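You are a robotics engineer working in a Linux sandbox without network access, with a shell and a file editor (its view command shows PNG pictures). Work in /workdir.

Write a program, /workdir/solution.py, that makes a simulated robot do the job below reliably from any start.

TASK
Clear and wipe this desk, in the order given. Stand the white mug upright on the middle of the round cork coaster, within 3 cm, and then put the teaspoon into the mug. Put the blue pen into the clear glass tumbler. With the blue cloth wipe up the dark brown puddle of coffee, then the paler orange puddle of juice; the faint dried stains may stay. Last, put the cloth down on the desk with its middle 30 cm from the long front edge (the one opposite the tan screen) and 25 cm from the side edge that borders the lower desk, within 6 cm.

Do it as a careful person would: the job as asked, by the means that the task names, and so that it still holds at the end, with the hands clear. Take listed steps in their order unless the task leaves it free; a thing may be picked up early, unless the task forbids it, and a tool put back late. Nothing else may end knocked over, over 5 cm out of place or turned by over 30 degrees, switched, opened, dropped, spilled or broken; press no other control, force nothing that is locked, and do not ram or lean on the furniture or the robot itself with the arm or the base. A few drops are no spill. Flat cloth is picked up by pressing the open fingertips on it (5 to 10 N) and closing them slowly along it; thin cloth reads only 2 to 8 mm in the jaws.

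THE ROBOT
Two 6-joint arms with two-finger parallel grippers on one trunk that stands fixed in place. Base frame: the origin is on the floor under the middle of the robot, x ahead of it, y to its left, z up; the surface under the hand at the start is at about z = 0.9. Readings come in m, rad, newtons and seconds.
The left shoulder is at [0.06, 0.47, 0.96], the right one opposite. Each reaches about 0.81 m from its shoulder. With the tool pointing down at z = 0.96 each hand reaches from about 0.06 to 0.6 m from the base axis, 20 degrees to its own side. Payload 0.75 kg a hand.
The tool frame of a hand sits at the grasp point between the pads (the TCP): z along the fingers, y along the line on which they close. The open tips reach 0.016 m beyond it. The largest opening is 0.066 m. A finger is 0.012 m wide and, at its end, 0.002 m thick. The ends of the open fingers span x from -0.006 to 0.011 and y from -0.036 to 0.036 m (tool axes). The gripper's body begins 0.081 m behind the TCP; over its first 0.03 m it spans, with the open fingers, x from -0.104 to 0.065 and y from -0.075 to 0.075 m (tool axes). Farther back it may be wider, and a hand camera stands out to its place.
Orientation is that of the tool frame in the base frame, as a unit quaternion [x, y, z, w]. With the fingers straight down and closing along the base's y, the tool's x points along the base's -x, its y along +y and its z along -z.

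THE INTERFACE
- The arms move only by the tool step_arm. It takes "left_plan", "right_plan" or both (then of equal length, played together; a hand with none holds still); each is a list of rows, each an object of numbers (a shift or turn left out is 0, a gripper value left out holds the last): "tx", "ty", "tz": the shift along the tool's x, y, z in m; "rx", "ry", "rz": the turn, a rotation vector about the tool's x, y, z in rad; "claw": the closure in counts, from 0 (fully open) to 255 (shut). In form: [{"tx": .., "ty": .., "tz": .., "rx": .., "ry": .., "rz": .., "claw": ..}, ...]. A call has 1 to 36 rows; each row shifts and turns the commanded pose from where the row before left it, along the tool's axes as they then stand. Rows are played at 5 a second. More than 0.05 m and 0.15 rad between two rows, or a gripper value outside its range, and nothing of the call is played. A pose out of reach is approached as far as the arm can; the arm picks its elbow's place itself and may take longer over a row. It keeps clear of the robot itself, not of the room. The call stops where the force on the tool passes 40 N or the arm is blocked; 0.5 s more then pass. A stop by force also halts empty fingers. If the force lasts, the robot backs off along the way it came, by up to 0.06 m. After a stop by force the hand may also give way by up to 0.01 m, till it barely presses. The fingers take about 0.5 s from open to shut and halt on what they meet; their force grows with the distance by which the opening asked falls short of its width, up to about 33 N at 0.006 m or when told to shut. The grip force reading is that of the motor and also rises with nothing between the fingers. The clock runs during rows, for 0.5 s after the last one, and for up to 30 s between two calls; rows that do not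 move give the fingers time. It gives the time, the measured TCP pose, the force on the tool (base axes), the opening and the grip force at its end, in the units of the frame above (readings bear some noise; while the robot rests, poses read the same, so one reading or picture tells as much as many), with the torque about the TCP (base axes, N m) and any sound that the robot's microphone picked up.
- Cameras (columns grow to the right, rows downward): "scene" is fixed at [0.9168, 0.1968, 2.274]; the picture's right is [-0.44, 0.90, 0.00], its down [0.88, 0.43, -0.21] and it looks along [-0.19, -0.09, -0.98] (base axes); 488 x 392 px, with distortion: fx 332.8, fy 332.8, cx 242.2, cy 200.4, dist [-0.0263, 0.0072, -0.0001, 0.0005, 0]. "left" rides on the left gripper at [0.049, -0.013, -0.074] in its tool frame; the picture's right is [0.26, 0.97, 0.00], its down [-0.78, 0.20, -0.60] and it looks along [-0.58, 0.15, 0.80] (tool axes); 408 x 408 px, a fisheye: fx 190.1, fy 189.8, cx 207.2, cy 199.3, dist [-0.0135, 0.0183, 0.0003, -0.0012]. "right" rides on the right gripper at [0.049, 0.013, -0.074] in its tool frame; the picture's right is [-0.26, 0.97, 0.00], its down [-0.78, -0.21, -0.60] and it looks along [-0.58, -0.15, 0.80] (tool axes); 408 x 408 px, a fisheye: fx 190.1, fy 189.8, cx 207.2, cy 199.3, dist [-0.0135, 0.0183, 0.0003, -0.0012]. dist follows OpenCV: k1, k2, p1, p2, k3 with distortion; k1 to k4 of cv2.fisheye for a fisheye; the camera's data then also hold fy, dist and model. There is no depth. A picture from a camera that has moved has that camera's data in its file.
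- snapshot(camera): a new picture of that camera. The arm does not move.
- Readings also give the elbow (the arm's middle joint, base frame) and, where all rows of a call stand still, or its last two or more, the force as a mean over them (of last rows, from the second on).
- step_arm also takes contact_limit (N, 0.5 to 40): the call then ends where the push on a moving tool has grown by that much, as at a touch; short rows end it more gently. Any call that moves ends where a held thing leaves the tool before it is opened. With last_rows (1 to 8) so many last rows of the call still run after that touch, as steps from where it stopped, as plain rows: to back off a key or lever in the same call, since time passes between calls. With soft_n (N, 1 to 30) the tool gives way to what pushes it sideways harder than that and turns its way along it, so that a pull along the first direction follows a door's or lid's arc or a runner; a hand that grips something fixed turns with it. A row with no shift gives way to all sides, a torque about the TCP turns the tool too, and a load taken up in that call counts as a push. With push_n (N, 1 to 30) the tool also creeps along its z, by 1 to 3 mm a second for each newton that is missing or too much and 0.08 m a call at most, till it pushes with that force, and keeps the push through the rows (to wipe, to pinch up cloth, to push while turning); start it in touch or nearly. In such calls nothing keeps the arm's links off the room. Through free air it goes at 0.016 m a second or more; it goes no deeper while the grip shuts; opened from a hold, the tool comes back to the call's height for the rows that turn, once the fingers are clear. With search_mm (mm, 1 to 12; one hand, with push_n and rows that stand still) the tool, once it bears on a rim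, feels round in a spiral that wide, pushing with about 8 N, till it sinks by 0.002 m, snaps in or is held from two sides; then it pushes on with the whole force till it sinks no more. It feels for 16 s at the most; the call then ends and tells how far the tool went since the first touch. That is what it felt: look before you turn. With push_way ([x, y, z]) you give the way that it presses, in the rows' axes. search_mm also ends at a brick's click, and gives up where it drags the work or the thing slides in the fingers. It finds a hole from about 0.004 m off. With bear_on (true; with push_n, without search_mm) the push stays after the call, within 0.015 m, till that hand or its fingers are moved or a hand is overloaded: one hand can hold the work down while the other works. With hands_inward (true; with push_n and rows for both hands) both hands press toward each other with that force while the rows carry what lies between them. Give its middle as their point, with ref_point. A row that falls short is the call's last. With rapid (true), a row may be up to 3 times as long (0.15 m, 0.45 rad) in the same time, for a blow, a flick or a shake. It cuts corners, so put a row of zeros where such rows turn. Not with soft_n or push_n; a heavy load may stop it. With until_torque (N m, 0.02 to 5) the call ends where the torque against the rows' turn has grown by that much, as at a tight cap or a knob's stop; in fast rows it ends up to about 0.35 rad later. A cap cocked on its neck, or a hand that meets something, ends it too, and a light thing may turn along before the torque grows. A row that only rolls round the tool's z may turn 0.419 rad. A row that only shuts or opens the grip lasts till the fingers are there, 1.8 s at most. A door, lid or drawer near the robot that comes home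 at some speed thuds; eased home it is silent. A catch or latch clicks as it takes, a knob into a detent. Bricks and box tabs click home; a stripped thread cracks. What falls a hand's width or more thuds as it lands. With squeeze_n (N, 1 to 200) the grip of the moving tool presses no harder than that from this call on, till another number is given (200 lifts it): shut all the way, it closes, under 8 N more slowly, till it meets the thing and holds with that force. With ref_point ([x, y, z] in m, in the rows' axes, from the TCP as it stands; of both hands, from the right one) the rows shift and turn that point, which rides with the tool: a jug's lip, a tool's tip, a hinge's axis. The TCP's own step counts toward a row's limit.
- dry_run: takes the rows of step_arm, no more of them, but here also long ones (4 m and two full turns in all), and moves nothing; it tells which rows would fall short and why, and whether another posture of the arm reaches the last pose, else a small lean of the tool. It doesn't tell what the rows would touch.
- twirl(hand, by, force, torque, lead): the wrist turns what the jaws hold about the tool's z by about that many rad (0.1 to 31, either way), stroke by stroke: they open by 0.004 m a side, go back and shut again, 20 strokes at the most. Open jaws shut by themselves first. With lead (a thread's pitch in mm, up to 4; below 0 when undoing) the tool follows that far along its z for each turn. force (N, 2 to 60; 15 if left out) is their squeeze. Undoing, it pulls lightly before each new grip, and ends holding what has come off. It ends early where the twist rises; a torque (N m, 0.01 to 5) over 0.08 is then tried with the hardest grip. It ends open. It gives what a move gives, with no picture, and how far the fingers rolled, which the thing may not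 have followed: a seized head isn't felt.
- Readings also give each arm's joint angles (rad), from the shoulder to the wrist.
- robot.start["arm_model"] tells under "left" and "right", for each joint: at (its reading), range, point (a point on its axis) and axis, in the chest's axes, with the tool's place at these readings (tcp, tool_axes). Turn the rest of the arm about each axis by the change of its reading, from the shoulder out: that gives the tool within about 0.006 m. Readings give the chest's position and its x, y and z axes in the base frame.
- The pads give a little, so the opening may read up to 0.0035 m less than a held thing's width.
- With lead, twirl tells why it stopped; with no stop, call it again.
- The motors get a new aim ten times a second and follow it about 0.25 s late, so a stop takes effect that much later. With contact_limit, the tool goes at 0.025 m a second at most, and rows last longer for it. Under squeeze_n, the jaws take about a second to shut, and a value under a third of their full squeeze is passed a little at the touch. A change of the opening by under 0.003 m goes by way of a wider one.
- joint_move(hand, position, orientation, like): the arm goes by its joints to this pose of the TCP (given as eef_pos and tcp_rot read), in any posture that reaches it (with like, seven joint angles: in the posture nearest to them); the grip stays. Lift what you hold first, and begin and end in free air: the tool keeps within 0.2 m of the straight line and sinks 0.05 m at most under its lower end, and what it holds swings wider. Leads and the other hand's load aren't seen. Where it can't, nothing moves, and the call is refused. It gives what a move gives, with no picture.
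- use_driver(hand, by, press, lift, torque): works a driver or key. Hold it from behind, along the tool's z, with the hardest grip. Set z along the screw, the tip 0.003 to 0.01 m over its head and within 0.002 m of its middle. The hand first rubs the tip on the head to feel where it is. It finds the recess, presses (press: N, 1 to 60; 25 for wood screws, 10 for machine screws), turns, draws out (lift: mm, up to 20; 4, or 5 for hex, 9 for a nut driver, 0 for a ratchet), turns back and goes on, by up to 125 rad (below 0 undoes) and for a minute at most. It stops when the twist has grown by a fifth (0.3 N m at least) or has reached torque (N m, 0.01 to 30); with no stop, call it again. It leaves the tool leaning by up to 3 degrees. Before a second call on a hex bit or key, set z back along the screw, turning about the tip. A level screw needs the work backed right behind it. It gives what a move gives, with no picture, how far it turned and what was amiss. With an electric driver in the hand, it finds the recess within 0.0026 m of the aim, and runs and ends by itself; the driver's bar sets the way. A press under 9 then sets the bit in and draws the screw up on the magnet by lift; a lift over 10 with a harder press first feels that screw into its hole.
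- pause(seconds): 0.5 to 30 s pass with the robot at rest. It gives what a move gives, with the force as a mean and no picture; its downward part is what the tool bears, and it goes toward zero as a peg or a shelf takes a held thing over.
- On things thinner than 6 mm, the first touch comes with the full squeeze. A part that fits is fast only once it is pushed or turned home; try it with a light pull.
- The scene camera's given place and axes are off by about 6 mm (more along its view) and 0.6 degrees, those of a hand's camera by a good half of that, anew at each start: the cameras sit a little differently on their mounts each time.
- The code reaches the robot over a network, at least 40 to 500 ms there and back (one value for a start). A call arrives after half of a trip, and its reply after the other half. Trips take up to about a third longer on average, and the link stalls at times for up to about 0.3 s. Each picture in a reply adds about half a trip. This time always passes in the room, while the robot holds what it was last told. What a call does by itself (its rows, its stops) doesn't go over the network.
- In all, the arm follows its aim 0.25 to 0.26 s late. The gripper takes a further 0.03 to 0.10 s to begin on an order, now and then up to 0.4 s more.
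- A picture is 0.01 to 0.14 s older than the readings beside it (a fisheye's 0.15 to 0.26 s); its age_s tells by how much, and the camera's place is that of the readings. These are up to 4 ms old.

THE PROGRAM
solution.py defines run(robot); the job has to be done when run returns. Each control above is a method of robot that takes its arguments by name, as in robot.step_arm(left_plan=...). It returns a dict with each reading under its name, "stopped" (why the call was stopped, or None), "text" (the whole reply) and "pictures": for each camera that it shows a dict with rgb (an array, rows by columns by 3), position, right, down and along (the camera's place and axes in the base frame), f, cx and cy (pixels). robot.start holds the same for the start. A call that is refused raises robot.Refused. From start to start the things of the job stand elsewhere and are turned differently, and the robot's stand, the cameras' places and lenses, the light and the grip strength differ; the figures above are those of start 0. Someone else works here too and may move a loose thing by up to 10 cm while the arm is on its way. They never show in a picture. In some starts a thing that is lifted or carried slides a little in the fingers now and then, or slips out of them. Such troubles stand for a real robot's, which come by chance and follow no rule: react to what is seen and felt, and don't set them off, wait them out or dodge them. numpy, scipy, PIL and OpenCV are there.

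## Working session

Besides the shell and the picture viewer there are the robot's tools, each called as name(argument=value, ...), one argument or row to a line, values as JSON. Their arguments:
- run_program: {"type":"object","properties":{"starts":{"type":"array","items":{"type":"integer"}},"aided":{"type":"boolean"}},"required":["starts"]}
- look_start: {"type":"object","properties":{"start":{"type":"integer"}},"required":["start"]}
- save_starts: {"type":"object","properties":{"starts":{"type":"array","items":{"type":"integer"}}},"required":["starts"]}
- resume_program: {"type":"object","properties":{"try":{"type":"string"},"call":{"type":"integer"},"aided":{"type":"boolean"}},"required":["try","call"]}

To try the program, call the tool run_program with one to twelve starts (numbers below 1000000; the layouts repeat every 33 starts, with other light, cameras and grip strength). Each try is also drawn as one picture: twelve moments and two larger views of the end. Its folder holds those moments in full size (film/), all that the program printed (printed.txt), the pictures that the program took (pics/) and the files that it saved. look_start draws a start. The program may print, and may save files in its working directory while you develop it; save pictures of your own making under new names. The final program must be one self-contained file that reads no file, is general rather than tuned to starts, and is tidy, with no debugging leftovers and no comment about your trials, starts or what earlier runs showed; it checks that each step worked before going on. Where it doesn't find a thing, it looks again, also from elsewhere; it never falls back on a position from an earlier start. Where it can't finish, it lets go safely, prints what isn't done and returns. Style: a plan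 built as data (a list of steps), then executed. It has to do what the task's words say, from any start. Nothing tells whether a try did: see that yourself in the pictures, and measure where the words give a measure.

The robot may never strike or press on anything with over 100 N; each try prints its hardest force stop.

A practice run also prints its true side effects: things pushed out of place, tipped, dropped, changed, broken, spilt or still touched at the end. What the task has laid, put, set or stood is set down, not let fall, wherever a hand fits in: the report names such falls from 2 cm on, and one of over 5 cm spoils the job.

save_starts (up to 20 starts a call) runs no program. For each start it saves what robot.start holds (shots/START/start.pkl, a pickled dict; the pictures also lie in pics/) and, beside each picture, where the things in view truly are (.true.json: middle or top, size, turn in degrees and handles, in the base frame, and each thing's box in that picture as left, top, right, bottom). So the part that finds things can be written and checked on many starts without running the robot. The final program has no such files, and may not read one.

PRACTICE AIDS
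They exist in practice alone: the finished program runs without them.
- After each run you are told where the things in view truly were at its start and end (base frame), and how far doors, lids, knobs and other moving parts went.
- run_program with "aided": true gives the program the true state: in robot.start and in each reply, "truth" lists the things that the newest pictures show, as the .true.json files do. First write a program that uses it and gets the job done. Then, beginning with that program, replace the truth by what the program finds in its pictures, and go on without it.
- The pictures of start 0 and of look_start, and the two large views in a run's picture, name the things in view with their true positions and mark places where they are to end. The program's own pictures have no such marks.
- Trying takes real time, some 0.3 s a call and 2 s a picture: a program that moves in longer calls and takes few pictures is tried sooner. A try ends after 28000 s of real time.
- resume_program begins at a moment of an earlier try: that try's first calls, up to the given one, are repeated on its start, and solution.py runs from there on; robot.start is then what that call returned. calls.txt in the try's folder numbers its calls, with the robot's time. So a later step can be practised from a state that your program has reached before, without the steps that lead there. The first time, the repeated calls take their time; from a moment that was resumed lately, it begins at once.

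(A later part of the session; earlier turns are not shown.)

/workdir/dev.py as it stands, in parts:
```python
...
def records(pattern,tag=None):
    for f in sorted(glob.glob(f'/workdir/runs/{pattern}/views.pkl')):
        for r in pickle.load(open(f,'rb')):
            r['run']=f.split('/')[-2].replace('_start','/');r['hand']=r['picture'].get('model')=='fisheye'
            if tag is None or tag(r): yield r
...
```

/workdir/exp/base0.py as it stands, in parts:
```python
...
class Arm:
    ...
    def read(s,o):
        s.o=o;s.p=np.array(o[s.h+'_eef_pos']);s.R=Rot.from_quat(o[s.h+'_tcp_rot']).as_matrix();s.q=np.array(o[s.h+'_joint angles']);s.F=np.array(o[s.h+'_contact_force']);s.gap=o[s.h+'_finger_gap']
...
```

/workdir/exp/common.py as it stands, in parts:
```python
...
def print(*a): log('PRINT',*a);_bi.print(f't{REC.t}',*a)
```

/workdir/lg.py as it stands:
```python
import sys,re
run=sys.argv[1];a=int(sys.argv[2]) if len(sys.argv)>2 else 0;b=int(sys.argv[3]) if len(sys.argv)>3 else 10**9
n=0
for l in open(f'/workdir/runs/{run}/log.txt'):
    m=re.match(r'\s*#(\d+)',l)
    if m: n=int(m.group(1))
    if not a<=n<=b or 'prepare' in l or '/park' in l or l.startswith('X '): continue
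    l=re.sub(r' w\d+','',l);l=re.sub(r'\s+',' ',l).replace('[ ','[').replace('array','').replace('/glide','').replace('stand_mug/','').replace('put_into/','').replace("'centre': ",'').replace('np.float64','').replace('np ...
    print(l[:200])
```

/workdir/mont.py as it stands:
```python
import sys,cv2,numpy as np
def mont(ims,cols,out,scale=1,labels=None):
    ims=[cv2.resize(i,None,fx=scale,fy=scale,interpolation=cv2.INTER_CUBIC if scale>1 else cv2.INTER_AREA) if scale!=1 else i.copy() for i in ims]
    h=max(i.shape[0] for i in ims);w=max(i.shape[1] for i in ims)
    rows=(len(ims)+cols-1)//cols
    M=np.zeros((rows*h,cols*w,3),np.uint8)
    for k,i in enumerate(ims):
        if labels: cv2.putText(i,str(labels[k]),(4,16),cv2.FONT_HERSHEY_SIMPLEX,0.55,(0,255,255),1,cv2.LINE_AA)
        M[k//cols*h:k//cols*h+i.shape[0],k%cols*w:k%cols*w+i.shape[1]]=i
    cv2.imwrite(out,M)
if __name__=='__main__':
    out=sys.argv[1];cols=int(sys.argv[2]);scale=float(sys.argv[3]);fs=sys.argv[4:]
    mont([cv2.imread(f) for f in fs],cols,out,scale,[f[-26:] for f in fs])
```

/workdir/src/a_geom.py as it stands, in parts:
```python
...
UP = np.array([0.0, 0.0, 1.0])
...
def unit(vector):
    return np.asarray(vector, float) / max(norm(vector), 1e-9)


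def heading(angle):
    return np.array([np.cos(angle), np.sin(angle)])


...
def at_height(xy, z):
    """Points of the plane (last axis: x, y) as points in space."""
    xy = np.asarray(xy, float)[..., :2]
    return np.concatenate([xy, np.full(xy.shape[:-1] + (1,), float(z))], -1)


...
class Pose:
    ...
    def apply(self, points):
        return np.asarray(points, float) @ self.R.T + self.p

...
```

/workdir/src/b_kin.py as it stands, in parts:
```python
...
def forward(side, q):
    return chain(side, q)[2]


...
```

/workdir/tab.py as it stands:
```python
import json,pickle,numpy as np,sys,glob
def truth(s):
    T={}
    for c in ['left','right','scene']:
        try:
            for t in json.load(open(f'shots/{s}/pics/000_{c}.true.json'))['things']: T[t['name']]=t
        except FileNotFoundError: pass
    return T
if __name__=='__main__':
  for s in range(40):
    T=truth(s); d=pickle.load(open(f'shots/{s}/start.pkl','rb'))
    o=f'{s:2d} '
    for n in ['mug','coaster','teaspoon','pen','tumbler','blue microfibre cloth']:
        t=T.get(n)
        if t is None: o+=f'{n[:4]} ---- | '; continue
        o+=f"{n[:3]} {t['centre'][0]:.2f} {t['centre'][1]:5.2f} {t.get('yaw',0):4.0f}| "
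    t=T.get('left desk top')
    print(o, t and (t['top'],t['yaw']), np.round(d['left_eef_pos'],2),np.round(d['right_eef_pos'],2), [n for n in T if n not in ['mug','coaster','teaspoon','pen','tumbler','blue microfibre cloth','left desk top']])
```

```bash
cd /workdir && cat > exp/t.py <<'E'
exec(open('/workdir/dev.py').read())
for r in records('013*',lambda r:r['load']=='mug' and r['hand']):
    side,hp,hR,gp,gR=r['grip'];T=forward(side,r['arms'][side][0]);M=T@Pose(hp,hR);t=r['truth']['mug']
    G=Pose(gp,gR);M0=G@Pose(hp,hR)
    b=unit(at_height((T.p-M.p)[:2],0));b=T.R[:,1]*np.sign(T.R[:,1]@b);a=unit(at_height(np.cross(b,UP)[:2],0));a*=np.sign(a@T.R[:,2]+1e-6)
    c=np.array(t['centre'])-0.019*at_height(heading(np.radians(t['yaw'])),0);e=(c-M.apply((0,0,0.047)))*1e3
    print(r['run'],side[0],'tilt',round(np.degrees(np.arccos(-gR[2,2]))),'camunder' if gR[2,0]<0 else 'camover','mugtilt',t['tilt'],'ahead %.0f topinch %.0f z %.0f'%(e@a,e@b,e[2]),'gap',r['arms'][side][1],'q2 %.2f'%r['arms'][side][0][2],'foot',t['foot_top_z'][0])
E
python exp/t.py; grep -h "did not come" -B12 runs/013_start3/log.txt | grep -v held | cut -c1-180 | tail -8; python lg.py 013_start9 95 112 | cut -c1-170 | grep -v MAP
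```

```text
013/10 r tilt 50 camunder mugtilt 12 ahead 11 topinch 4 z -9 gap 0.0065 q2 0.96 foot 0.905
013/10 r tilt 50 camunder mugtilt 6 ahead 7 topinch 2 z -5 gap 0.0073 q2 0.93 foot 0.913
013/11 r tilt 15 camunder mugtilt 0 ahead 2 topinch 1 z 4 gap 0.0041 q2 0.98 foot 0.93
013/11 r tilt 15 camunder mugtilt 2 ahead -0 topinch 2 z 4 gap 0.0052 q2 2.19 foot 0.931
013/11 r tilt 15 camunder mugtilt 2 ahead -0 topinch 1 z 5 gap 0.0056 q2 2.19 foot 0.932
013/11 r tilt 15 camunder mugtilt 2 ahead 3 topinch 2 z 1 gap 0.0053 q2 1.01 foot 0.93
013/11 r tilt 15 camunder mugtilt 0 ahead -1 topinch 2 z 6 gap 0.0042 q2 2.17 foot 0.936
013/12 r tilt 15 camunder mugtilt 1 ahead -6 topinch 1 z 3 gap 0.0046 q2 1.10 foot 0.93
013/12 r tilt 0 camunder mugtilt 2 ahead 1 topinch 8 z 6 gap 0.0048 q2 2.07 foot 0.931
013/12 r tilt 0 camunder mugtilt 1 ahead 1 topinch 8 z 6 gap 0.0045 q2 2.07 foot 0.932
013/12 r tilt 0 camunder mugtilt 2 ahead 3 topinch 8 z -2 gap 0.0051 q2 0.95 foot 0.924
013/12 r tilt 0 camunder mugtilt 2 ahead 0 topinch 8 z 5 gap 0.0048 q2 2.11 foot 0.932
013/2 r tilt 50 camunder mugtilt 13 ahead 12 topinch -3 z -7 gap 0.0062 q2 0.37 foot 0.912
013/2 l tilt 40 camunder mugtilt 6 ahead 5 topinch -0 z -0 gap 0.0058 q2 0.89 foot 0.922
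013/2 l tilt 40 camunder mugtilt 10 ahead 4 topinch -2 z 7 gap 0.0067 q2 0.99 foot 0.929
013/2 l tilt 40 camunder mugtilt 2 ahead -3 topinch -2 z 9 gap 0.0081 q2 0.97 foot 0.932
013/2 l tilt 40 camunder mugtilt 1 ahead 0 topinch -1 z -1 gap 0.0071 q2 0.93 foot 0.925
013/3 r tilt 28 camunder mugtilt 5 ahead -7 topinch -2 z 7 gap 0.0051 q2 1.18 foot 0.929
013/3 r tilt 28 camunder mugtilt 4 ahead -7 topinch 8 z 15 gap 0.0066 q2 2.46 foot 0.941
013/3 r tilt 28 camunder mugtilt 5 ahead -7 topinch 8 z 18 gap 0.0067 q2 2.46 foot 0.943
013/4 r tilt 28 camunder mugtilt 4 ahead 6 topinch -3 z 6 gap 0.0047 q2 0.99 foot 0.929
013/5 r tilt 50 camunder mugtilt 9 ahead 2 topinch 4 z -4 gap 0.0082 q2 0.50 foot 0.919
013/6 r tilt 28 camunder mugtilt 2 ahead -3 topinch 4 z 4 gap 0.0049 q2 0.81 foot 0.931
013/6 r tilt 28 camunder mugtilt 5 ahead 0 topinch 7 z 6 gap 0.0046 q2 2.33 foot 0.931
013/7 r tilt 15 camunder mugtilt 2 ahead 1 topinch 2 z -0 gap 0.0043 q2 1.07 foot 0.927
013/7 r tilt 0 camunder mugtilt 0 ahead -0 topinch 0 z 7 gap 0.0045 q2 2.27 foot 0.936
013/7 r tilt 0 camunder mugtilt 2 ahead 1 topinch 0 z 5 gap 0.0051 q2 2.23 foot 0.933
013/7 r tilt 0 camunder mugtilt 2 ahead -2 topinch 1 z 1 gap 0.005 q2 0.97 foot 0.926
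013/7 r tilt 0 camunder mugtilt 2 ahead -2 topinch -0 z 5 gap 0.0042 q2 2.23 foot 0.934
013/8 r tilt 15 camunder mugtilt 1 ahead 3 topinch -1 z 4 gap 0.0039 q2 0.91 foot 0.937
013/8 r tilt 15 camunder mugtilt 3 ahead 7 topinch -1 z 10 gap 0.004 q2 2.18 foot 0.936
013/8 r tilt 15 camunder mugtilt 2 ahead 4 topinch -0 z 10 gap 0.004 q2 2.19 foot 0.938
013/8 r tilt 15 camunder mugtilt 3 ahead 7 topinch -2 z 3 gap 0.004 q2 0.91 foot 0.926
013/9 l tilt 0 camunder mugtilt 1 ahead 5 topinch -4 z 2 gap 0.0038 q2 1.45 foot 0.93
013/9 l tilt 0 camunder mugtilt 3 ahead 5 topinch 0 z 10 gap 0.0041 q2 1.07 foot 0.935
013/9 l tilt 0 camunder mugtilt 0 ahead 2 topinch 0 z 13 gap 0.0037 q2 1.07 foot 0.939
013/9 l tilt 0 camunder mugtilt 12 ahead 9 topinch 6 z -10 gap 0.0044 q2 1.28 foot 0.908
  #91 t171.9 w375 stand_mug/lower/touch/glide right p [ 0.125 -0.279  0.991] err [ 1  0 -1] F [ 1.5 -3.9  5.3] gap 0.0067
  #92 t172.7 w377 stand_mug/lower/touch/glide right p [ 0.125 -0.279  0.987] err [ 0  0 -1] F [ 0.3 -1.6  4.3] gap 0.0067
  #93 t173.5 w380 stand_mug/lower/touch/glide right p [ 0.125 -0.278  0.984] err [0 0 0] F [-3.  -0.9  4.2] gap 0.0067
  #94 t174.3 w382 stand_mug/lower/touch/glide right p [ 0.125 -0.279  0.98 ] err [0 0 0] F [ 1.6 -3.1  4.9] gap 0.0067
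  #95 t175.1 w385 stand_mug/lower/touch/glide right p [ 0.125 -0.279  0.975] err [ 0  0 -1] F [ 0.4 -1.2  4.8] gap 0.0067
  #96 t175.9 w387 stand_mug/lower/touch/glide right p [ 0.125 -0.278  0.972] err [0 0 1] F [ 1.4 -3.8  7.6] gap 0.0067
PRINT While trying to stand the mug on the coaster: the mug did not come to stand
 #95 t210.2 come_to_rest/recover/set_down/let_go left grip (0.04, 4) p [0.365 0.72 0.973] gap 0.0404 
 #96 t212.6 come_to_rest/recover/set_down/let_go/withdraw left p [0.364 0.72 1.051] err [-1 0 8] F [1.1 1.1 -8.7] gap 0.0404 
 #97 t214.9 come_to_rest/recover/set_down/let_go/withdraw left p [0.363 0.719 1.111] err [-1 0 0] F [-12.4 -9. -10.3] gap 0.0404 
PLAN mug left cost 0.10 tilt 0 [-0.74 0.13 1.66 0. 1.35 -1.79] -> [0.44 0.38 1.28 0. 1.49 -0.6 ] 
 #100 t224.7 reach_for/travel left p [0.348 0.733 1.057] err [0 1 2] F [-9.7 -9.6 -5.6] gap 0.0404 
 GLANCE scene ['mug'] {} true [-4 2] 
 GLANCE hand ['mug'] {'mug': (([-1, 2]), (0.33), 0.79)} true [-4 2] 
 #103 t228.4 stand_mug left p [0.348 0.734 0.986] err [-1 1 1] F [0.7 1.6 6.6] gap 0.0404 
 #104 t231.2 take left grip (0.0, 4) p [0.348 0.734 0.983] gap 0.0051 
 #105 t233.3 take left p [0.347 0.733 1.015] err [-1 0 -5] F [1.5 0.7 -10.9] gap 0.005 
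 held mug off [-4 -1 6] {[0.382, 0.77, 0.983], 'yaw': 53.0, 'tilt': 2, 'foot_top_z': [0.933, 1.033]} 
 !! call 106 step_arm stopped in row 8 (left hand): the held thing left the tool; the commanded pose is now the measured one 
PRINT While trying to stand the mug on the coaster: the left arm stopped: stopped in row 8 (left hand): the held thing left the tool; the commanded pose is now the measur
 #108 t239.4 come_to_rest/recover/let_go left grip (0.04, 4) p [0.344 0.729 1.112] gap 0.0399 
 #109 t241.6 come_to_rest/recover/let_go/withdraw left p [0.345 0.73 1.181] err [1 1 -2] F [-13.8 -12.8 -15.9] gap 0.0399 
PLAN mug left cost 0.02 tilt 0 [-0.87 0.01 1.81 0. 1.32 -0.26] -> [-0.8 0.32 1.36 0. 1.46 -0.19] 
 #112 t251.6 reach_for/travel left p [0.286 0.739 1.054] err [-2 0 -1] F [-1.1 -2.7 3.9] gap 0.0399 
 GLANCE scene ['mug'] {'mug': (([1, -3]), (0.47), -2.44)} true [-4 1] 
 GLANCE hand ['mug'] {'mug': (([-1, -2]), (0.75), 2.53)} true [-4 1] 
```

```bash
cd /workdir && ls -la . src exp && wc -l src/*.py && cat mk.py && cat dev.py && cat lg.py
```

```text
.:
total 152
drwxr-xr-x  9 agent agent  4096 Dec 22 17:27 .
drwxr-xr-x 22 root  root   4096 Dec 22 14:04 ..
-rw-r--r--  1 agent agent  3224 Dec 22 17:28 dev.py
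drwxr-xr-x  2 agent agent  4096 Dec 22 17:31 exp
-rw-r--r--  1 agent agent   572 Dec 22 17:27 lg.py
-rw-r--r--  1 agent agent   398 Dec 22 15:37 mk.py
-rw-r--r--  1 agent agent   782 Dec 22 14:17 mont.py
drwxr-xr-x  2 agent agent  4096 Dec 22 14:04 pics
drwxr-xr-x 31 agent agent  4096 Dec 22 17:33 runs
drwxr-xr-x 82 agent agent  4096 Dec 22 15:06 shots
-rw-r--r--  1 agent agent 95696 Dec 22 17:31 solution.py
drwxr-xr-x  2 agent agent  4096 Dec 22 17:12 src
drwxr-xr-x  3 agent agent  4096 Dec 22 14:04 start0
-rw-r--r--  1 agent agent   885 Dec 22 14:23 tab.py
drwxr-xr-x  2 agent agent  4096 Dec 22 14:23 v

exp:
total 188
drwxr-xr-x 2 agent agent   4096 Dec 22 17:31 .
drwxr-xr-x 9 agent agent   4096 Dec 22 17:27 ..
-rw-r--r-- 1 agent agent   1595 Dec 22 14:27 base0.py
-rw-r--r-- 1 agent agent   1825 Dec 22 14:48 cam0.py
-rw-r--r-- 1 agent agent   3830 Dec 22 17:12 common.py
-rw-r--r-- 1 agent agent    796 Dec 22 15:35 divider.py
-rw-r--r-- 1 agent agent   1595 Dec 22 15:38 e1.py
-rw-r--r-- 1 agent agent   2317 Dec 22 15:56 e2.py
-rw-r--r-- 1 agent agent    351 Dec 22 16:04 e3.py
-rw-r--r-- 1 agent agent   2408 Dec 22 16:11 e4.py
-rw-r--r-- 1 agent agent   2360 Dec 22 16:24 e5.py
-rw-r--r-- 1 agent agent     25 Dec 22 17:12 e6.py
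-rw-r--r-- 1 agent agent   2044 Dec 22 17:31 e7.py
-rw-r--r-- 1 agent agent   1337 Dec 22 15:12 evalscene.py
-rw-r--r-- 1 agent agent   1877 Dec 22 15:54 feas.py
-rw-r--r-- 1 agent agent   1271 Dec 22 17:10 feas2.py
-rw-r--r-- 1 agent agent    867 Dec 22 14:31 kin0.py
-rw-r--r-- 1 agent agent   1320 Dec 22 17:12 recorder.py
-rw-r--r-- 1 agent agent 103463 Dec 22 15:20 reg.pkl
-rw-r--r-- 1 agent agent   3240 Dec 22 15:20 reg0.py
-rw-r--r-- 1 agent agent    750 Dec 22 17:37 t.py
-rw-r--r-- 1 agent agent    314 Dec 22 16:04 x009.py

src:
total 124
drwxr-xr-x 2 agent agent  4096 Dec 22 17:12 .
drwxr-xr-x 9 agent agent  4096 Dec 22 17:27 ..
-rw-r--r-- 1 agent agent  3088 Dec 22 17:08 a_geom.py
-rw-r--r-- 1 agent agent  2077 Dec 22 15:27 b_kin.py
-rw-r--r-- 1 agent agent  9287 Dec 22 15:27 c_cam.py
-rw-r--r-- 1 agent agent  3838 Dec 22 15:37 d_desk.py
-rw-r--r-- 1 agent agent 15309 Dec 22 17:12 e_find.py
-rw-r--r-- 1 agent agent  7403 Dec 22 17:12 f_arm.py
-rw-r--r-- 1 agent agent  8899 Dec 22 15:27 g_calib.py
-rw-r--r-- 1 agent agent  4216 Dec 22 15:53 h_room.py
-rw-r--r-- 1 agent agent  9561 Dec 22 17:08 i_grips.py
-rw-r--r-- 1 agent agent  4599 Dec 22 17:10 i_grips2.py
-rw-r--r-- 1 agent agent  8367 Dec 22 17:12 j_cell.py
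-rw-r--r-- 1 agent agent  9369 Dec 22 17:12 k_skills.py
-rw-r--r-- 1 agent agent  2486 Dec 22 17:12 l_plan.py
  111 src/a_geom.py
   45 src/b_kin.py
  199 src/c_cam.py
   82 src/d_desk.py
  300 src/e_find.py
  151 src/f_arm.py
  156 src/g_calib.py
   79 src/h_room.py
  187 src/i_grips.py
   89 src/i_grips2.py
  173 src/j_cell.py
  241 src/k_skills.py
   66 src/l_plan.py
 1879 total
"""python mk.py [exp/file.py] : concatenates src (+ dev recorder + experiment) into solution.py"""
import sys,glob
src=''.join(open(f).read() for f in sorted(glob.glob('/workdir/src/*.py')))
if len(sys.argv)>1:
    src+=''.join('\n'+open(f).read() for f in sys.argv[1:])+'\n'+open('/workdir/exp/recorder.py').read()
open('/workdir/solution.py','w').write(src.rstrip()+'\n')
compile(src,'s','exec')
import glob,pickle,json,sys,time
src=''.join(open(f).read() for f in sorted(glob.glob('/workdir/src/*.py')))
exec(compile(src,'solution','exec'))
np.set_printoptions(precision=4,suppress=True,linewidth=200)
from mont import mont
from tab import truth
def start(s): return pickle.load(open(f'/workdir/shots/{s}/start.pkl','rb'))
def tone_img(t):
    return np.clip(np.dstack([128+t[...,0]*160-t[...,1]*300,128+t[...,0]*160+t[...,2]*300,128+t[...,0]*160+t[...,1]*300]),0,255).astype(np.uint8)
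def true_desk(s):
    t=truth(s)['left desk top'];u=-heading(np.radians(t['yaw']));n=-leftward(u)
    return np.array(t['top'][:2])-0.6*u-0.52*n,u,n
ALL=sorted(int(p.split('/')[-1]) for p in glob.glob('/workdir/shots/*'))
def rd(d,h): return Pose(np.array(d[h+'_eef_pos']),Rotation.from_quat(d[h+'_tcp_rot']).as_matrix())
def qq(d,h): return np.delete(d[h+'_joint angles'],2)
def scene_view(d,pic=None):
    v=View(pic or d['pictures']['scene'])
    for h in ('left','right'): hide_arm(v,h,qq(d,h),d[h+'_finger_gap'])
    return v.balance()
def draw(v,F,scale=4,crop=None,tone=False):
    im=cv2.resize(tone_img(v.tone) if tone else np.clip(v.rgb[...,::-1]*1.25,0,255).astype(np.uint8),None,fx=scale,fy=scale,interpolation=cv2.INTER_CUBIC)
    im[cv2.resize(v.seen.astype(np.uint8),im.shape[1::-1],interpolation=cv2.INTER_NEAREST)==0,2]=90
    def pl(P,closed=False,col=(0,255,0)): cv2.polylines(im,[((v.project(P)+0.5)*scale-0.5).round().astype(np.int32)],closed,col,1)
    for k,t in F.items():
        if k in('mug','tumbler'):
            z=DESK_Z+(MUG_HEIGHT if k=='mug' else GLASS_HEIGHT);pl(at_height(t.xy+0.039*circle(40),z),True)
            if k=='mug': pl(at_height([t.xy+r*heading(t.angle) for r in (0.04,0.078)],0.975))
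        elif k in('pen','spoon'):
            a,b=t.ends();pl(at_height(np.linspace(a,b,8),0.905));pl(at_height(b+0.004*circle(8),0.905),True,(0,0,255))
        elif len(t.outline): pl(at_height(t.outline,0.902),True)
    if crop is not None:
        c=(v.project(crop[0])*scale).astype(int);r=crop[1]*scale;im=np.pad(im,((r,r),(r,r),(0,0)))[c[1]:c[1]+2*r,c[0]:c[0]+2*r]
    return np.ascontiguousarray(im)

def calls(run): return pickle.load(open(f'/workdir/runs/{run}/calls.pkl','rb'))
def state_at(C,i):
    for n,k,o in C[i::-1]:
        if 'left_eef_pos' in o: return o

NAMES={'mug':'mug','coaster':'coaster','spoon':'teaspoon','pen':'pen','tumbler':'tumbler','cloth':'blue microfibre cloth'}
def records(pattern,tag=None):
    for f in sorted(glob.glob(f'/workdir/runs/{pattern}/views.pkl')):
        for r in pickle.load(open(f,'rb')):
            r['run']=f.split('/')[-2].replace('_start','/');r['hand']=r['picture'].get('model')=='fisheye'
            if tag is None or tag(r): yield r
def load(r):
    p=dict(r['picture']);p['rgb']=cv2.imdecode(p['png'],1)[...,::-1]
    v=View(p);v.pose=Pose(*r['pose']);v.seen=np.unpackbits(r['seen'])[:v.seen.size].reshape(v.seen.shape)>0
    D=r['desk'] and Desk(**r['desk'])
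    return v.balance(D),D,{k:Thing(**t) for k,t in r['things'].items()}
def true_of(r,k):
    t=r['truth'].get(NAMES[k])
    if not t: return None
    a=np.radians(t.get('yaw',0));return Thing(np.array(t['centre'][:2])-(0.019*heading(a) if k=='mug' else 0),a,t['centre'][2])
import sys,re
run=sys.argv[1];a=int(sys.argv[2]) if len(sys.argv)>2 else 0;b=int(sys.argv[3]) if len(sys.argv)>3 else 10**9
n=0
for l in open(f'/workdir/runs/{run}/log.txt'):
    m=re.match(r'\s*#(\d+)',l)
    if m: n=int(m.group(1))
    if not a<=n<=b or 'prepare' in l or '/park' in l or l.startswith('X '): continue
    l=re.sub(r' w\d+','',l);l=re.sub(r'\s+',' ',l).replace('[ ','[').replace('array','').replace('/glide','').replace('stand_mug/','').replace('put_into/','').replace("'centre': ",'').replace('np.float64','').replace('np.float32','')
    print(l[:200])
```

```bash
cd /workdir && cat src/a_geom.py src/b_kin.py src/c_cam.py src/d_desk.py
```

```text
"""Clear and wipe the desk: mug onto the coaster, spoon into the mug, pen into the tumbler,
wipe up the coffee and then the juice, and lay the cloth down at its place."""
from collections import Counter
from dataclasses import dataclass, field, replace
from functools import cache, partial
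from itertools import product

import cv2
import numpy as np
from scipy.spatial.transform import Rotation

# ---------------------------------------------------------------------------------------------
# Sizes (m)
# ---------------------------------------------------------------------------------------------
DESK_Z = 0.9
MUG_RADIUS, MUG_HEIGHT, MUG_WALL = 0.039, 0.095, 0.004
GLASS_RADIUS, GLASS_HEIGHT = 0.039, 0.092
COASTER_RADIUS, COASTER_HEIGHT = 0.05, 0.006
STICK_LENGTH = 0.141
CLOTH_FROM_FRONT, CLOTH_FROM_SIDE = 0.30, 0.25

TIP = 0.016
FULL_GAP = 0.066
UP = np.array([0.0, 0.0, 1.0])


# ---------------------------------------------------------------------------------------------
# Geometry
# ---------------------------------------------------------------------------------------------
def rotation(vector):
    return Rotation.from_rotvec(vector).as_matrix()


def turn_of(matrix):
    return Rotation.from_matrix(matrix).as_rotvec()


def about_x(angle):
    c, s = np.cos(angle), np.sin(angle)
    return np.array([[1, 0, 0], [0, c, -s], [0, s, c]])


def about_y(angle):
    c, s = np.cos(angle), np.sin(angle)
    return np.array([[c, 0, s], [0, 1, 0], [-s, 0, c]])


def about_z(angle):
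    c, s = np.cos(angle), np.sin(angle)
    return np.array([[c, -s, 0], [s, c, 0], [0, 0, 1]])


def norm(vector):
    return float(np.linalg.norm(vector))


def unit(vector):
    return np.asarray(vector, float) / max(norm(vector), 1e-9)


def heading(angle):
    return np.array([np.cos(angle), np.sin(angle)])


def bearing(vector):
    return float(np.arctan2(vector[1], vector[0]))


def leftward(vector):
    return np.array([-vector[1], vector[0]])


def wrap(angle):
    return (angle + np.pi) % (2 * np.pi) - np.pi


def at_height(xy, z):
    """Points of the plane (last axis: x, y) as points in space."""
    xy = np.asarray(xy, float)[..., :2]
    return np.concatenate([xy, np.full(xy.shape[:-1] + (1,), float(z))], -1)


def circle(count):
    return heading(np.arange(count) * 2 * np.pi / count).T


def to_segment(points, a, b):
    """Distance of points from the segment from a to b."""
    along = np.clip((points - a) @ (b - a) / max(norm(b - a) ** 2, 1e-12), 0, 1)
    return np.linalg.norm(points - a - np.asarray(along)[..., None] * (b - a), axis=-1)


@dataclass
class Pose:
    p: np.ndarray
    R: np.ndarray

    def __matmul__(self, other):
        return Pose(self.p + self.R @ other.p, self.R @ other.R)

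    def inverse(self):
        return Pose(-self.R.T @ self.p, self.R.T)

    def apply(self, points):
        return np.asarray(points, float) @ self.R.T + self.p

    def moved(self, shift, turn=(0, 0, 0)):
        """Shifted, and turned about its own origin, both along the base's axes."""
        return Pose(self.p + shift, rotation(turn) @ self.R)


# ---------------------------------------------------------------------------------------------
# The arms' kinematics (six joints, spherical wrist)
# ---------------------------------------------------------------------------------------------
UPPER_ARM, UPPER_ARM_KINK, FOREARM, HAND = 0.30585, 0.19595, 0.3, 0.2
SHOULDER = {"left": np.array([0.06, 0.47, 0.96]), "right": np.array([0.06, -0.47, 0.96])}
MIRROR = {"left": -1, "right": 1}
JOINT_MIN = np.array([-3.0, -1.75, 0.31, -3.0, 0.08, -3.0])
JOINT_MAX = np.array([3.0, 1.2, 2.9, 3.0, 2.17, 3.0])


def chain(side, q):
    """Elbow, wrist and tool pose at these joint angles."""
    base = about_z(MIRROR[side] * q[0])
    elbow = SHOULDER[side] + (base @ about_y(q[1] + UPPER_ARM_KINK))[:, 2] * UPPER_ARM
    fore = base @ about_y(q[1] + q[2])
    wrist = elbow + fore[:, 2] * FOREARM
    R = fore @ about_z(MIRROR[side] * q[3]) @ about_y(q[4]) @ about_z(MIRROR[side] * q[5])
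    return elbow, wrist, Pose(wrist + R[:, 2] * HAND, R)


def forward(side, q):
    return chain(side, q)[2]


def joints_for(side, pose):
    """Joint angles for a tool pose, elbow up and wrist bent downward; None when too far."""
    wrist = pose.p - pose.R[:, 2] * HAND - SHOULDER[side]
    cosine = (wrist @ wrist - UPPER_ARM ** 2 - FOREARM ** 2) / (2 * UPPER_ARM * FOREARM)
    if abs(cosine) >= 1:
        return None
    bend, swing = np.arccos(cosine), bearing(wrist)
    lean = np.arctan2(np.hypot(wrist[0], wrist[1]), wrist[2])
    lean -= np.arctan2(FOREARM * np.sin(bend), UPPER_ARM + FOREARM * cosine)
    M = (about_z(swing) @ about_y(lean + bend)).T @ pose.R
    sign = MIRROR[side]
    return np.array([sign * swing, lean - UPPER_ARM_KINK, bend + UPPER_ARM_KINK,
                     sign * np.arctan2(M[1, 2], M[0, 2]), np.arccos(np.clip(M[2, 2], -1, 1)),
                     sign * np.arctan2(M[2, 1], -M[2, 0])])


def tool_axes(azimuth, tilt=0.0, roll=0.0):
    """Fingers down, then leant toward the azimuth; without roll the camera is underneath."""
    return about_z(azimuth) @ about_y(np.pi - tilt) @ about_z(roll)


# ---------------------------------------------------------------------------------------------
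# Pictures
# ---------------------------------------------------------------------------------------------
def blur(image, sigma):
    return cv2.GaussianBlur(image.astype(np.float32), (0, 0), sigma)


def blur_within(image, weight, sigma, floor=1e-3):
    """Blur that takes in only the weighted pixels."""
    weight = weight.astype(np.float32)
    if image.ndim == 3:
        return blur(image * weight[..., None], sigma) / (blur(weight, sigma)[..., None] + floor)
    return blur(image * weight, sigma) / (blur(weight, sigma) + floor)


def disc(radius):
    size = 2 * max(int(round(radius)), 1) + 1
    return cv2.getStructuringElement(cv2.MORPH_ELLIPSE, (size, size))


def morph(mask, operation, radius):
    return cv2.morphologyEx(mask.astype(np.uint8), operation, disc(radius)) > 0


def sample(image, uv):
    """Bilinear samples of an image at pixels (last axis: column, row); 0 outside."""
    flat = np.asarray(uv, np.float32).reshape(-1, 2)
    padded = np.resize(flat, (-(-len(flat) // 512), 512, 2))
    values = cv2.remap(image.astype(np.float32, copy=False), padded, None, cv2.INTER_LINEAR)
    return values.reshape((-1,) + image.shape[2:])[:len(flat)].reshape(
        np.shape(uv)[:-1] + image.shape[2:])


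class Grid:
    """A square-celled map of a level plane: columns run along x, rows along y."""

    def __init__(self, low, high, cell):
        self.low, self.cell = np.asarray(low, float), cell
        xs, ys = (np.arange(a, b, cell) for a, b in zip(low, high))
        self.xy = np.stack(np.meshgrid(xs, ys), -1)

    @classmethod
    def around(cls, centre, reach, cell):
        return cls(np.asarray(centre)[:2] - reach, np.asarray(centre)[:2] + reach, cell)

    def index(self, xy):
        return (np.asarray(xy) - self.low) / self.cell

    def distance(self, xy):
        return np.linalg.norm(self.xy - xy, axis=-1)

    def peak(self, score):
        at = np.unravel_index(np.argmax(score), score.shape)
        return self.xy[at].copy(), float(score[at])


class View:
    """One picture with its lens and pose. `tone` holds lightness, warmth and greenness as
    logarithms relative to the bare desk; `seen` is false where the robot hides the room."""

    def __init__(self, picture):
        self.rgb = np.asarray(picture["rgb"])
        u, _, vt = np.linalg.svd(np.array([picture[k] for k in ("right", "down", "along")]).T)
        self.pose = Pose(np.array(picture["position"], float), u @ vt)
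        self.focal = np.array([picture["f"], picture.get("fy", picture["f"])])
        self.centre = np.array([picture["cx"], picture["cy"]])
        self.dist = np.array(list(picture.get("dist", [])) + [0.0] * 5)
        self.fisheye = picture.get("model") == "fisheye"
        rows, columns = self.rgb.shape[:2]
        self.pixels = np.stack(np.meshgrid(np.arange(columns), np.arange(rows)), -1).astype(float)
        self.seen = np.ones((rows, columns), bool)
        if self.fisheye:
            lit = morph(self.rgb.max(-1) > 12, cv2.MORPH_OPEN, 2)
            radius = np.linalg.norm(self.pixels - self.centre, axis=-1)
            self.seen = radius < radius[lit].max() - 6
        r, g, b = np.moveaxis(np.log(self.rgb.astype(np.float32) + 10), -1, 0)
        self.colour = np.dstack([0.3 * r + 0.55 * g + 0.15 * b, r - b, g - (r + b) / 2])
        self.tone = self.rays = None

    def lens(self, points):
        x, y, z = np.moveaxis(points, -1, 0)
        k = self.dist
        if self.fisheye:
            r = np.hypot(x, y) + 1e-12
            angle = np.arctan2(r, z)
            a2 = np.minimum(angle ** 2, 2.0)
            gain = angle * (1 + a2 * (k[0] + a2 * (k[1] + a2 * (k[2] + a2 * k[3])))) / r
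            return np.stack([x * gain, y * gain], -1) * self.focal + self.centre
        z = np.maximum(z, 1e-3)
        x, y = x / z, y / z
        r2 = np.minimum(x * x + y * y, 2.0)
        gain = 1 + r2 * (k[0] + r2 * (k[1] + r2 * k[4]))
        return np.stack([x * gain + 2 * k[2] * x * y + k[3] * (r2 + 2 * x * x),
                         y * gain + 2 * k[3] * x * y + k[2] * (r2 + 2 * y * y)],
                        -1) * self.focal + self.centre

    def project(self, points):
        return self.lens((np.asarray(points, float) - self.pose.p) @ self.pose.R)

    def own_rays(self, uv):
        """Unit rays through pixels, in the camera's own axes."""
        wanted = (np.asarray(uv, float) - self.centre) / self.focal
        flat = wanted.copy()
        for _ in range(5):
            r = np.linalg.norm(flat, axis=-1, keepdims=True) + 1e-12
            angle = r if self.fisheye else np.arctan(r)
            rays = np.concatenate([flat / r * np.sin(angle), np.cos(angle)], -1)
            flat = flat + wanted - (self.lens(rays) - self.centre) / self.focal
        return rays

    def on_plane(self, uv=None, z=DESK_Z):
        """Where pixels (all of them, if none are given) look at a level plane."""
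        if uv is None and self.rays is None:
            self.rays = self.own_rays(self.pixels)
        rays = (self.rays if uv is None else self.own_rays(uv)) @ self.pose.R.T
        reach = (z - self.pose.p[2]) / np.minimum(rays[..., 2:], -1e-3)
        return self.pose.p[:2] + rays[..., :2] * reach

    def at(self, points, image=None):
        """An image's values (the tone, if none is given) at points, and which of them show."""
        uv = self.project(points)
        return sample(self.tone if image is None else image, uv), sample(self.seen, uv) > 0.99

    def top(self, grid, z=DESK_Z, image=None):
        return self.at(at_height(grid.xy, z), image)

    def grain(self, point):
        """About how many metres a pixel spans there."""
        return norm(point - self.pose.p) / self.focal[0]

    def hide(self, points, margin=0):
        """Mark the outline of these points as hidden."""
        mask = np.zeros(self.seen.shape, np.uint8)
        cv2.fillConvexPoly(mask, cv2.convexHull(self.project(points).round().astype(np.int32)), 1)
        self.seen &= ~(morph(mask, cv2.MORPH_DILATE, margin) if margin else mask > 0)

    def balance(self, desk=None):
        """Work out the tone, taking the bare desk's smoothly varying colour as zero."""
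        small = cv2.blur(self.colour, (3, 3))[::4, ::4]
        xy = self.on_plane(self.pixels[::4, ::4])
        usable = self.seen[::4, ::4] & (np.linalg.norm(xy - (0.45, 0), axis=-1) < 1.1)
        if desk is not None and (usable & (desk.inset(xy) > 0.02)).sum() > 100:
            usable &= desk.inset(xy) > 0.02
        light = usable & (small[..., 0] > np.percentile(small[usable, 0], 85) - 0.3)
        bare = np.zeros_like(small) + np.median(small[light], axis=0)
        for sigma, slack in ((30, 0.3), (12, 0.2), (6, 0.12), (4, 0.09)):
            off = small - bare
            plain = usable & (np.abs(off[..., 0]) < slack) & \
                (np.hypot(off[..., 1], off[..., 2]) < 0.03 + 0.15 * slack)
            bare += blur_within(off, plain, sigma, 0.03)
        self.tone = self.colour - sample(np.pad(bare, ((0, 1), (0, 1), (0, 0)), "edge"),
                                         self.pixels / 4)
        return self


# The hand's shape in tool axes. A finger's y counts outward from its inner face.
FINGER_TIP = np.array([[x, y, z] for xs, depth, z in (((-0.0015, 0.009), 0.002, TIP),
                                                      ((-0.01, 0.0225), 0.023, -0.045))
                       for x in xs for y in (0, depth)])
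FINGER_ROOT = np.array([[x, y, z] for x in (-0.012, 0.025) for y in (0, 0.03)
                        for z in (-0.041, -0.075)])
HAND_BODY = np.array([[x, y, z] for x in (-0.104, 0.065) for y in (-0.075, 0.075)
                      for z in (-0.081, -0.13)])
BALL = np.array([unit((x, y, z)) for x in (-1, 0, 1) for y in (-1, 0, 1) for z in (-1, 0, 1)
                 if (x, y, z) != (0, 0, 0)])


def finger_parts(gap):
    return [(part + (0, gap / 2, 0)) * (1, sign, 1)
            for part in (FINGER_TIP, FINGER_ROOT) for sign in (1, -1)]


def with_edges(corners):
    """Corners with points along the lines between them, for lenses that bend lines."""
    shares = np.linspace(0, 1, 5)[:, None, None, None]
    return (corners[:, None] + shares * (corners - corners[:, None])).reshape(-1, 3)


def hide_arm(view, side, q, gap):
    """Mask an arm that the picture shows from outside."""
    elbow, wrist, tool = chain(side, q)
    shoulder = SHOULDER[side]
    links = ((shoulder - 0.06 * UP, shoulder, 0.075), (shoulder, elbow, 0.065),
             (elbow, wrist, 0.055), (wrist, tool.apply((0, 0, -0.11)), 0.05))
    for a, b, radius in links:
        view.hide(np.vstack([a + radius * BALL, b + radius * BALL]), 3)
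    view.hide(tool.apply(HAND_BODY), 3)
    view.hide(tool.apply(np.vstack(finger_parts(gap))), 4)


def hide_own_hand(view, tool, gap, margin):
    """Mask the fingers and the rail in the picture of that hand's camera."""
    for part in finger_parts(gap):
        view.hide(tool.apply(with_edges(part)), margin)
    rays = view.own_rays(view.pixels[::4, ::4]) @ view.pose.R.T @ tool.R
    ahead = (rays[..., 2] > -0.2 * rays[..., 0]).astype(np.float32)
    view.seen &= sample(ahead, np.minimum(view.pixels / 4, np.array(ahead.shape[::-1]) - 1)) > 0.5


# ---------------------------------------------------------------------------------------------
# Finding the desk
# ---------------------------------------------------------------------------------------------
@dataclass
class Desk:
    corner: np.ndarray
    along: np.ndarray
    corner_seen: bool = False

    @property
    def inward(self):
        return -leftward(self.along)

    def place(self, from_side, from_front):
        return self.corner + np.multiply.outer(from_side, self.along) + \
            np.multiply.outer(from_front, self.inward)

    def measure(self, xy):
        """Distances from the side edge and from the front edge."""
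        return (xy - self.corner) @ self.along, (xy - self.corner) @ self.inward

    def inset(self, xy):
        """Distance from the border of the part of the desk that is worked on."""
        side, front = self.measure(xy)
        return np.minimum(np.minimum(side, 1.02 - side), np.minimum(front, 0.58 - front))


def is_bare(tone):
    return (tone[..., 0] > -0.3) & (np.hypot(tone[..., 1], tone[..., 2]) < 0.07)


def edge_offsets(view, points, normal, reach):
    """How far along the normal the desk's top begins at these points, and how clearly."""
    steps = np.arange(-reach, reach + 1e-6, 0.001)
    tone, seen = view.at(at_height(points[:, None] + steps[:, None] * normal, DESK_Z))
    rise = np.gradient(cv2.GaussianBlur(np.exp(tone[..., 0]), (9, 1), 2), axis=1)
    return steps[rise.argmax(1)], rise.max(1) * seen.all(1)


def find_desk(view):
    """The front edge is the long border beside the cloth; the side edge closes it on the right."""
    grid = Grid((-0.5, -1.4), (1.5, 1.6), 0.008)
    tone, seen = view.top(grid)
    bare = is_bare(tone) & seen
    blue = blur(seen & (tone[..., 1] < -0.7), 4) * (blur(bare, 12) > 0.15)
    anchor, strength = grid.peak(blue)
    if strength < 0.2:
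        return None
    on, off = grid.xy[bare] - anchor, grid.xy[seen & ~bare] - anchor
    angles, scores, depths = np.radians(np.arange(0, 360, 2.0)), [], []
    for angle in angles:
        inside, outside = (np.histogram(-p @ heading(angle), 50, (0, 0.5),
                                        weights=np.exp(-(p ** 2).sum(1) / 0.4))[0] for p in (on, off))
        step = (inside - outside)[:-3] - (inside - outside)[3:]
        scores.append(step.max())
        depths.append(0.01 * (step.argmax() + 2))
    best = int(np.argmax(np.array(scores) + np.roll(scores, -len(angles) // 4)))
    if scores[best] < 50:
        return None
    desk = Desk(anchor - heading(angles[best]) * depths[best], leftward(heading(angles[best])))
    spots = np.arange(-0.3, 1.0, 0.01)
    for reach in (0.03, 0.012):
        offset, weight = edge_offsets(view, desk.place(spots, 0.0), desk.inward, reach)
        weight, line = np.minimum(weight, 0.03) * (weight > 0.015), np.zeros(2)
        for slack in (0.03, 0.008, 0.004, 0.002):
            fit = weight / (1 + ((offset - np.polyval(line, spots)) / slack) ** 2)
            line = np.polyfit(spots, offset, 1, w=fit + 1e-9)
        desk = Desk(desk.place(0.0, line[1]), unit(desk.along + line[0] * desk.inward))
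    spots, depths = np.arange(-0.55, 0.2, 0.004), np.arange(0.01, 0.13, 0.004)
    tone, seen = view.at(at_height(desk.place(spots[:, None], depths[None, :]), DESK_Z))
    on, off = (is_bare(tone) & seen).mean(1), (~is_bare(tone) & seen).mean(1)
    ends = np.cumsum(off - on)
    end = int(np.argmax(ends))
    if min(off[max(end - 3, 0):end + 1].max(), on[end:end + 5].max()) < 0.45:
        return Desk(desk.place(-0.14, 0.0), desk.along)
    desk = Desk(desk.place(spots[end], 0.0), desk.along, True)
    offset, weight = edge_offsets(view, desk.place(0.0, depths), desk.along, 0.012)
    if (weight > 0.015).sum() > 5:
        desk.corner = desk.place(np.median(offset[weight > 0.015]), 0.0)
    return desk
```

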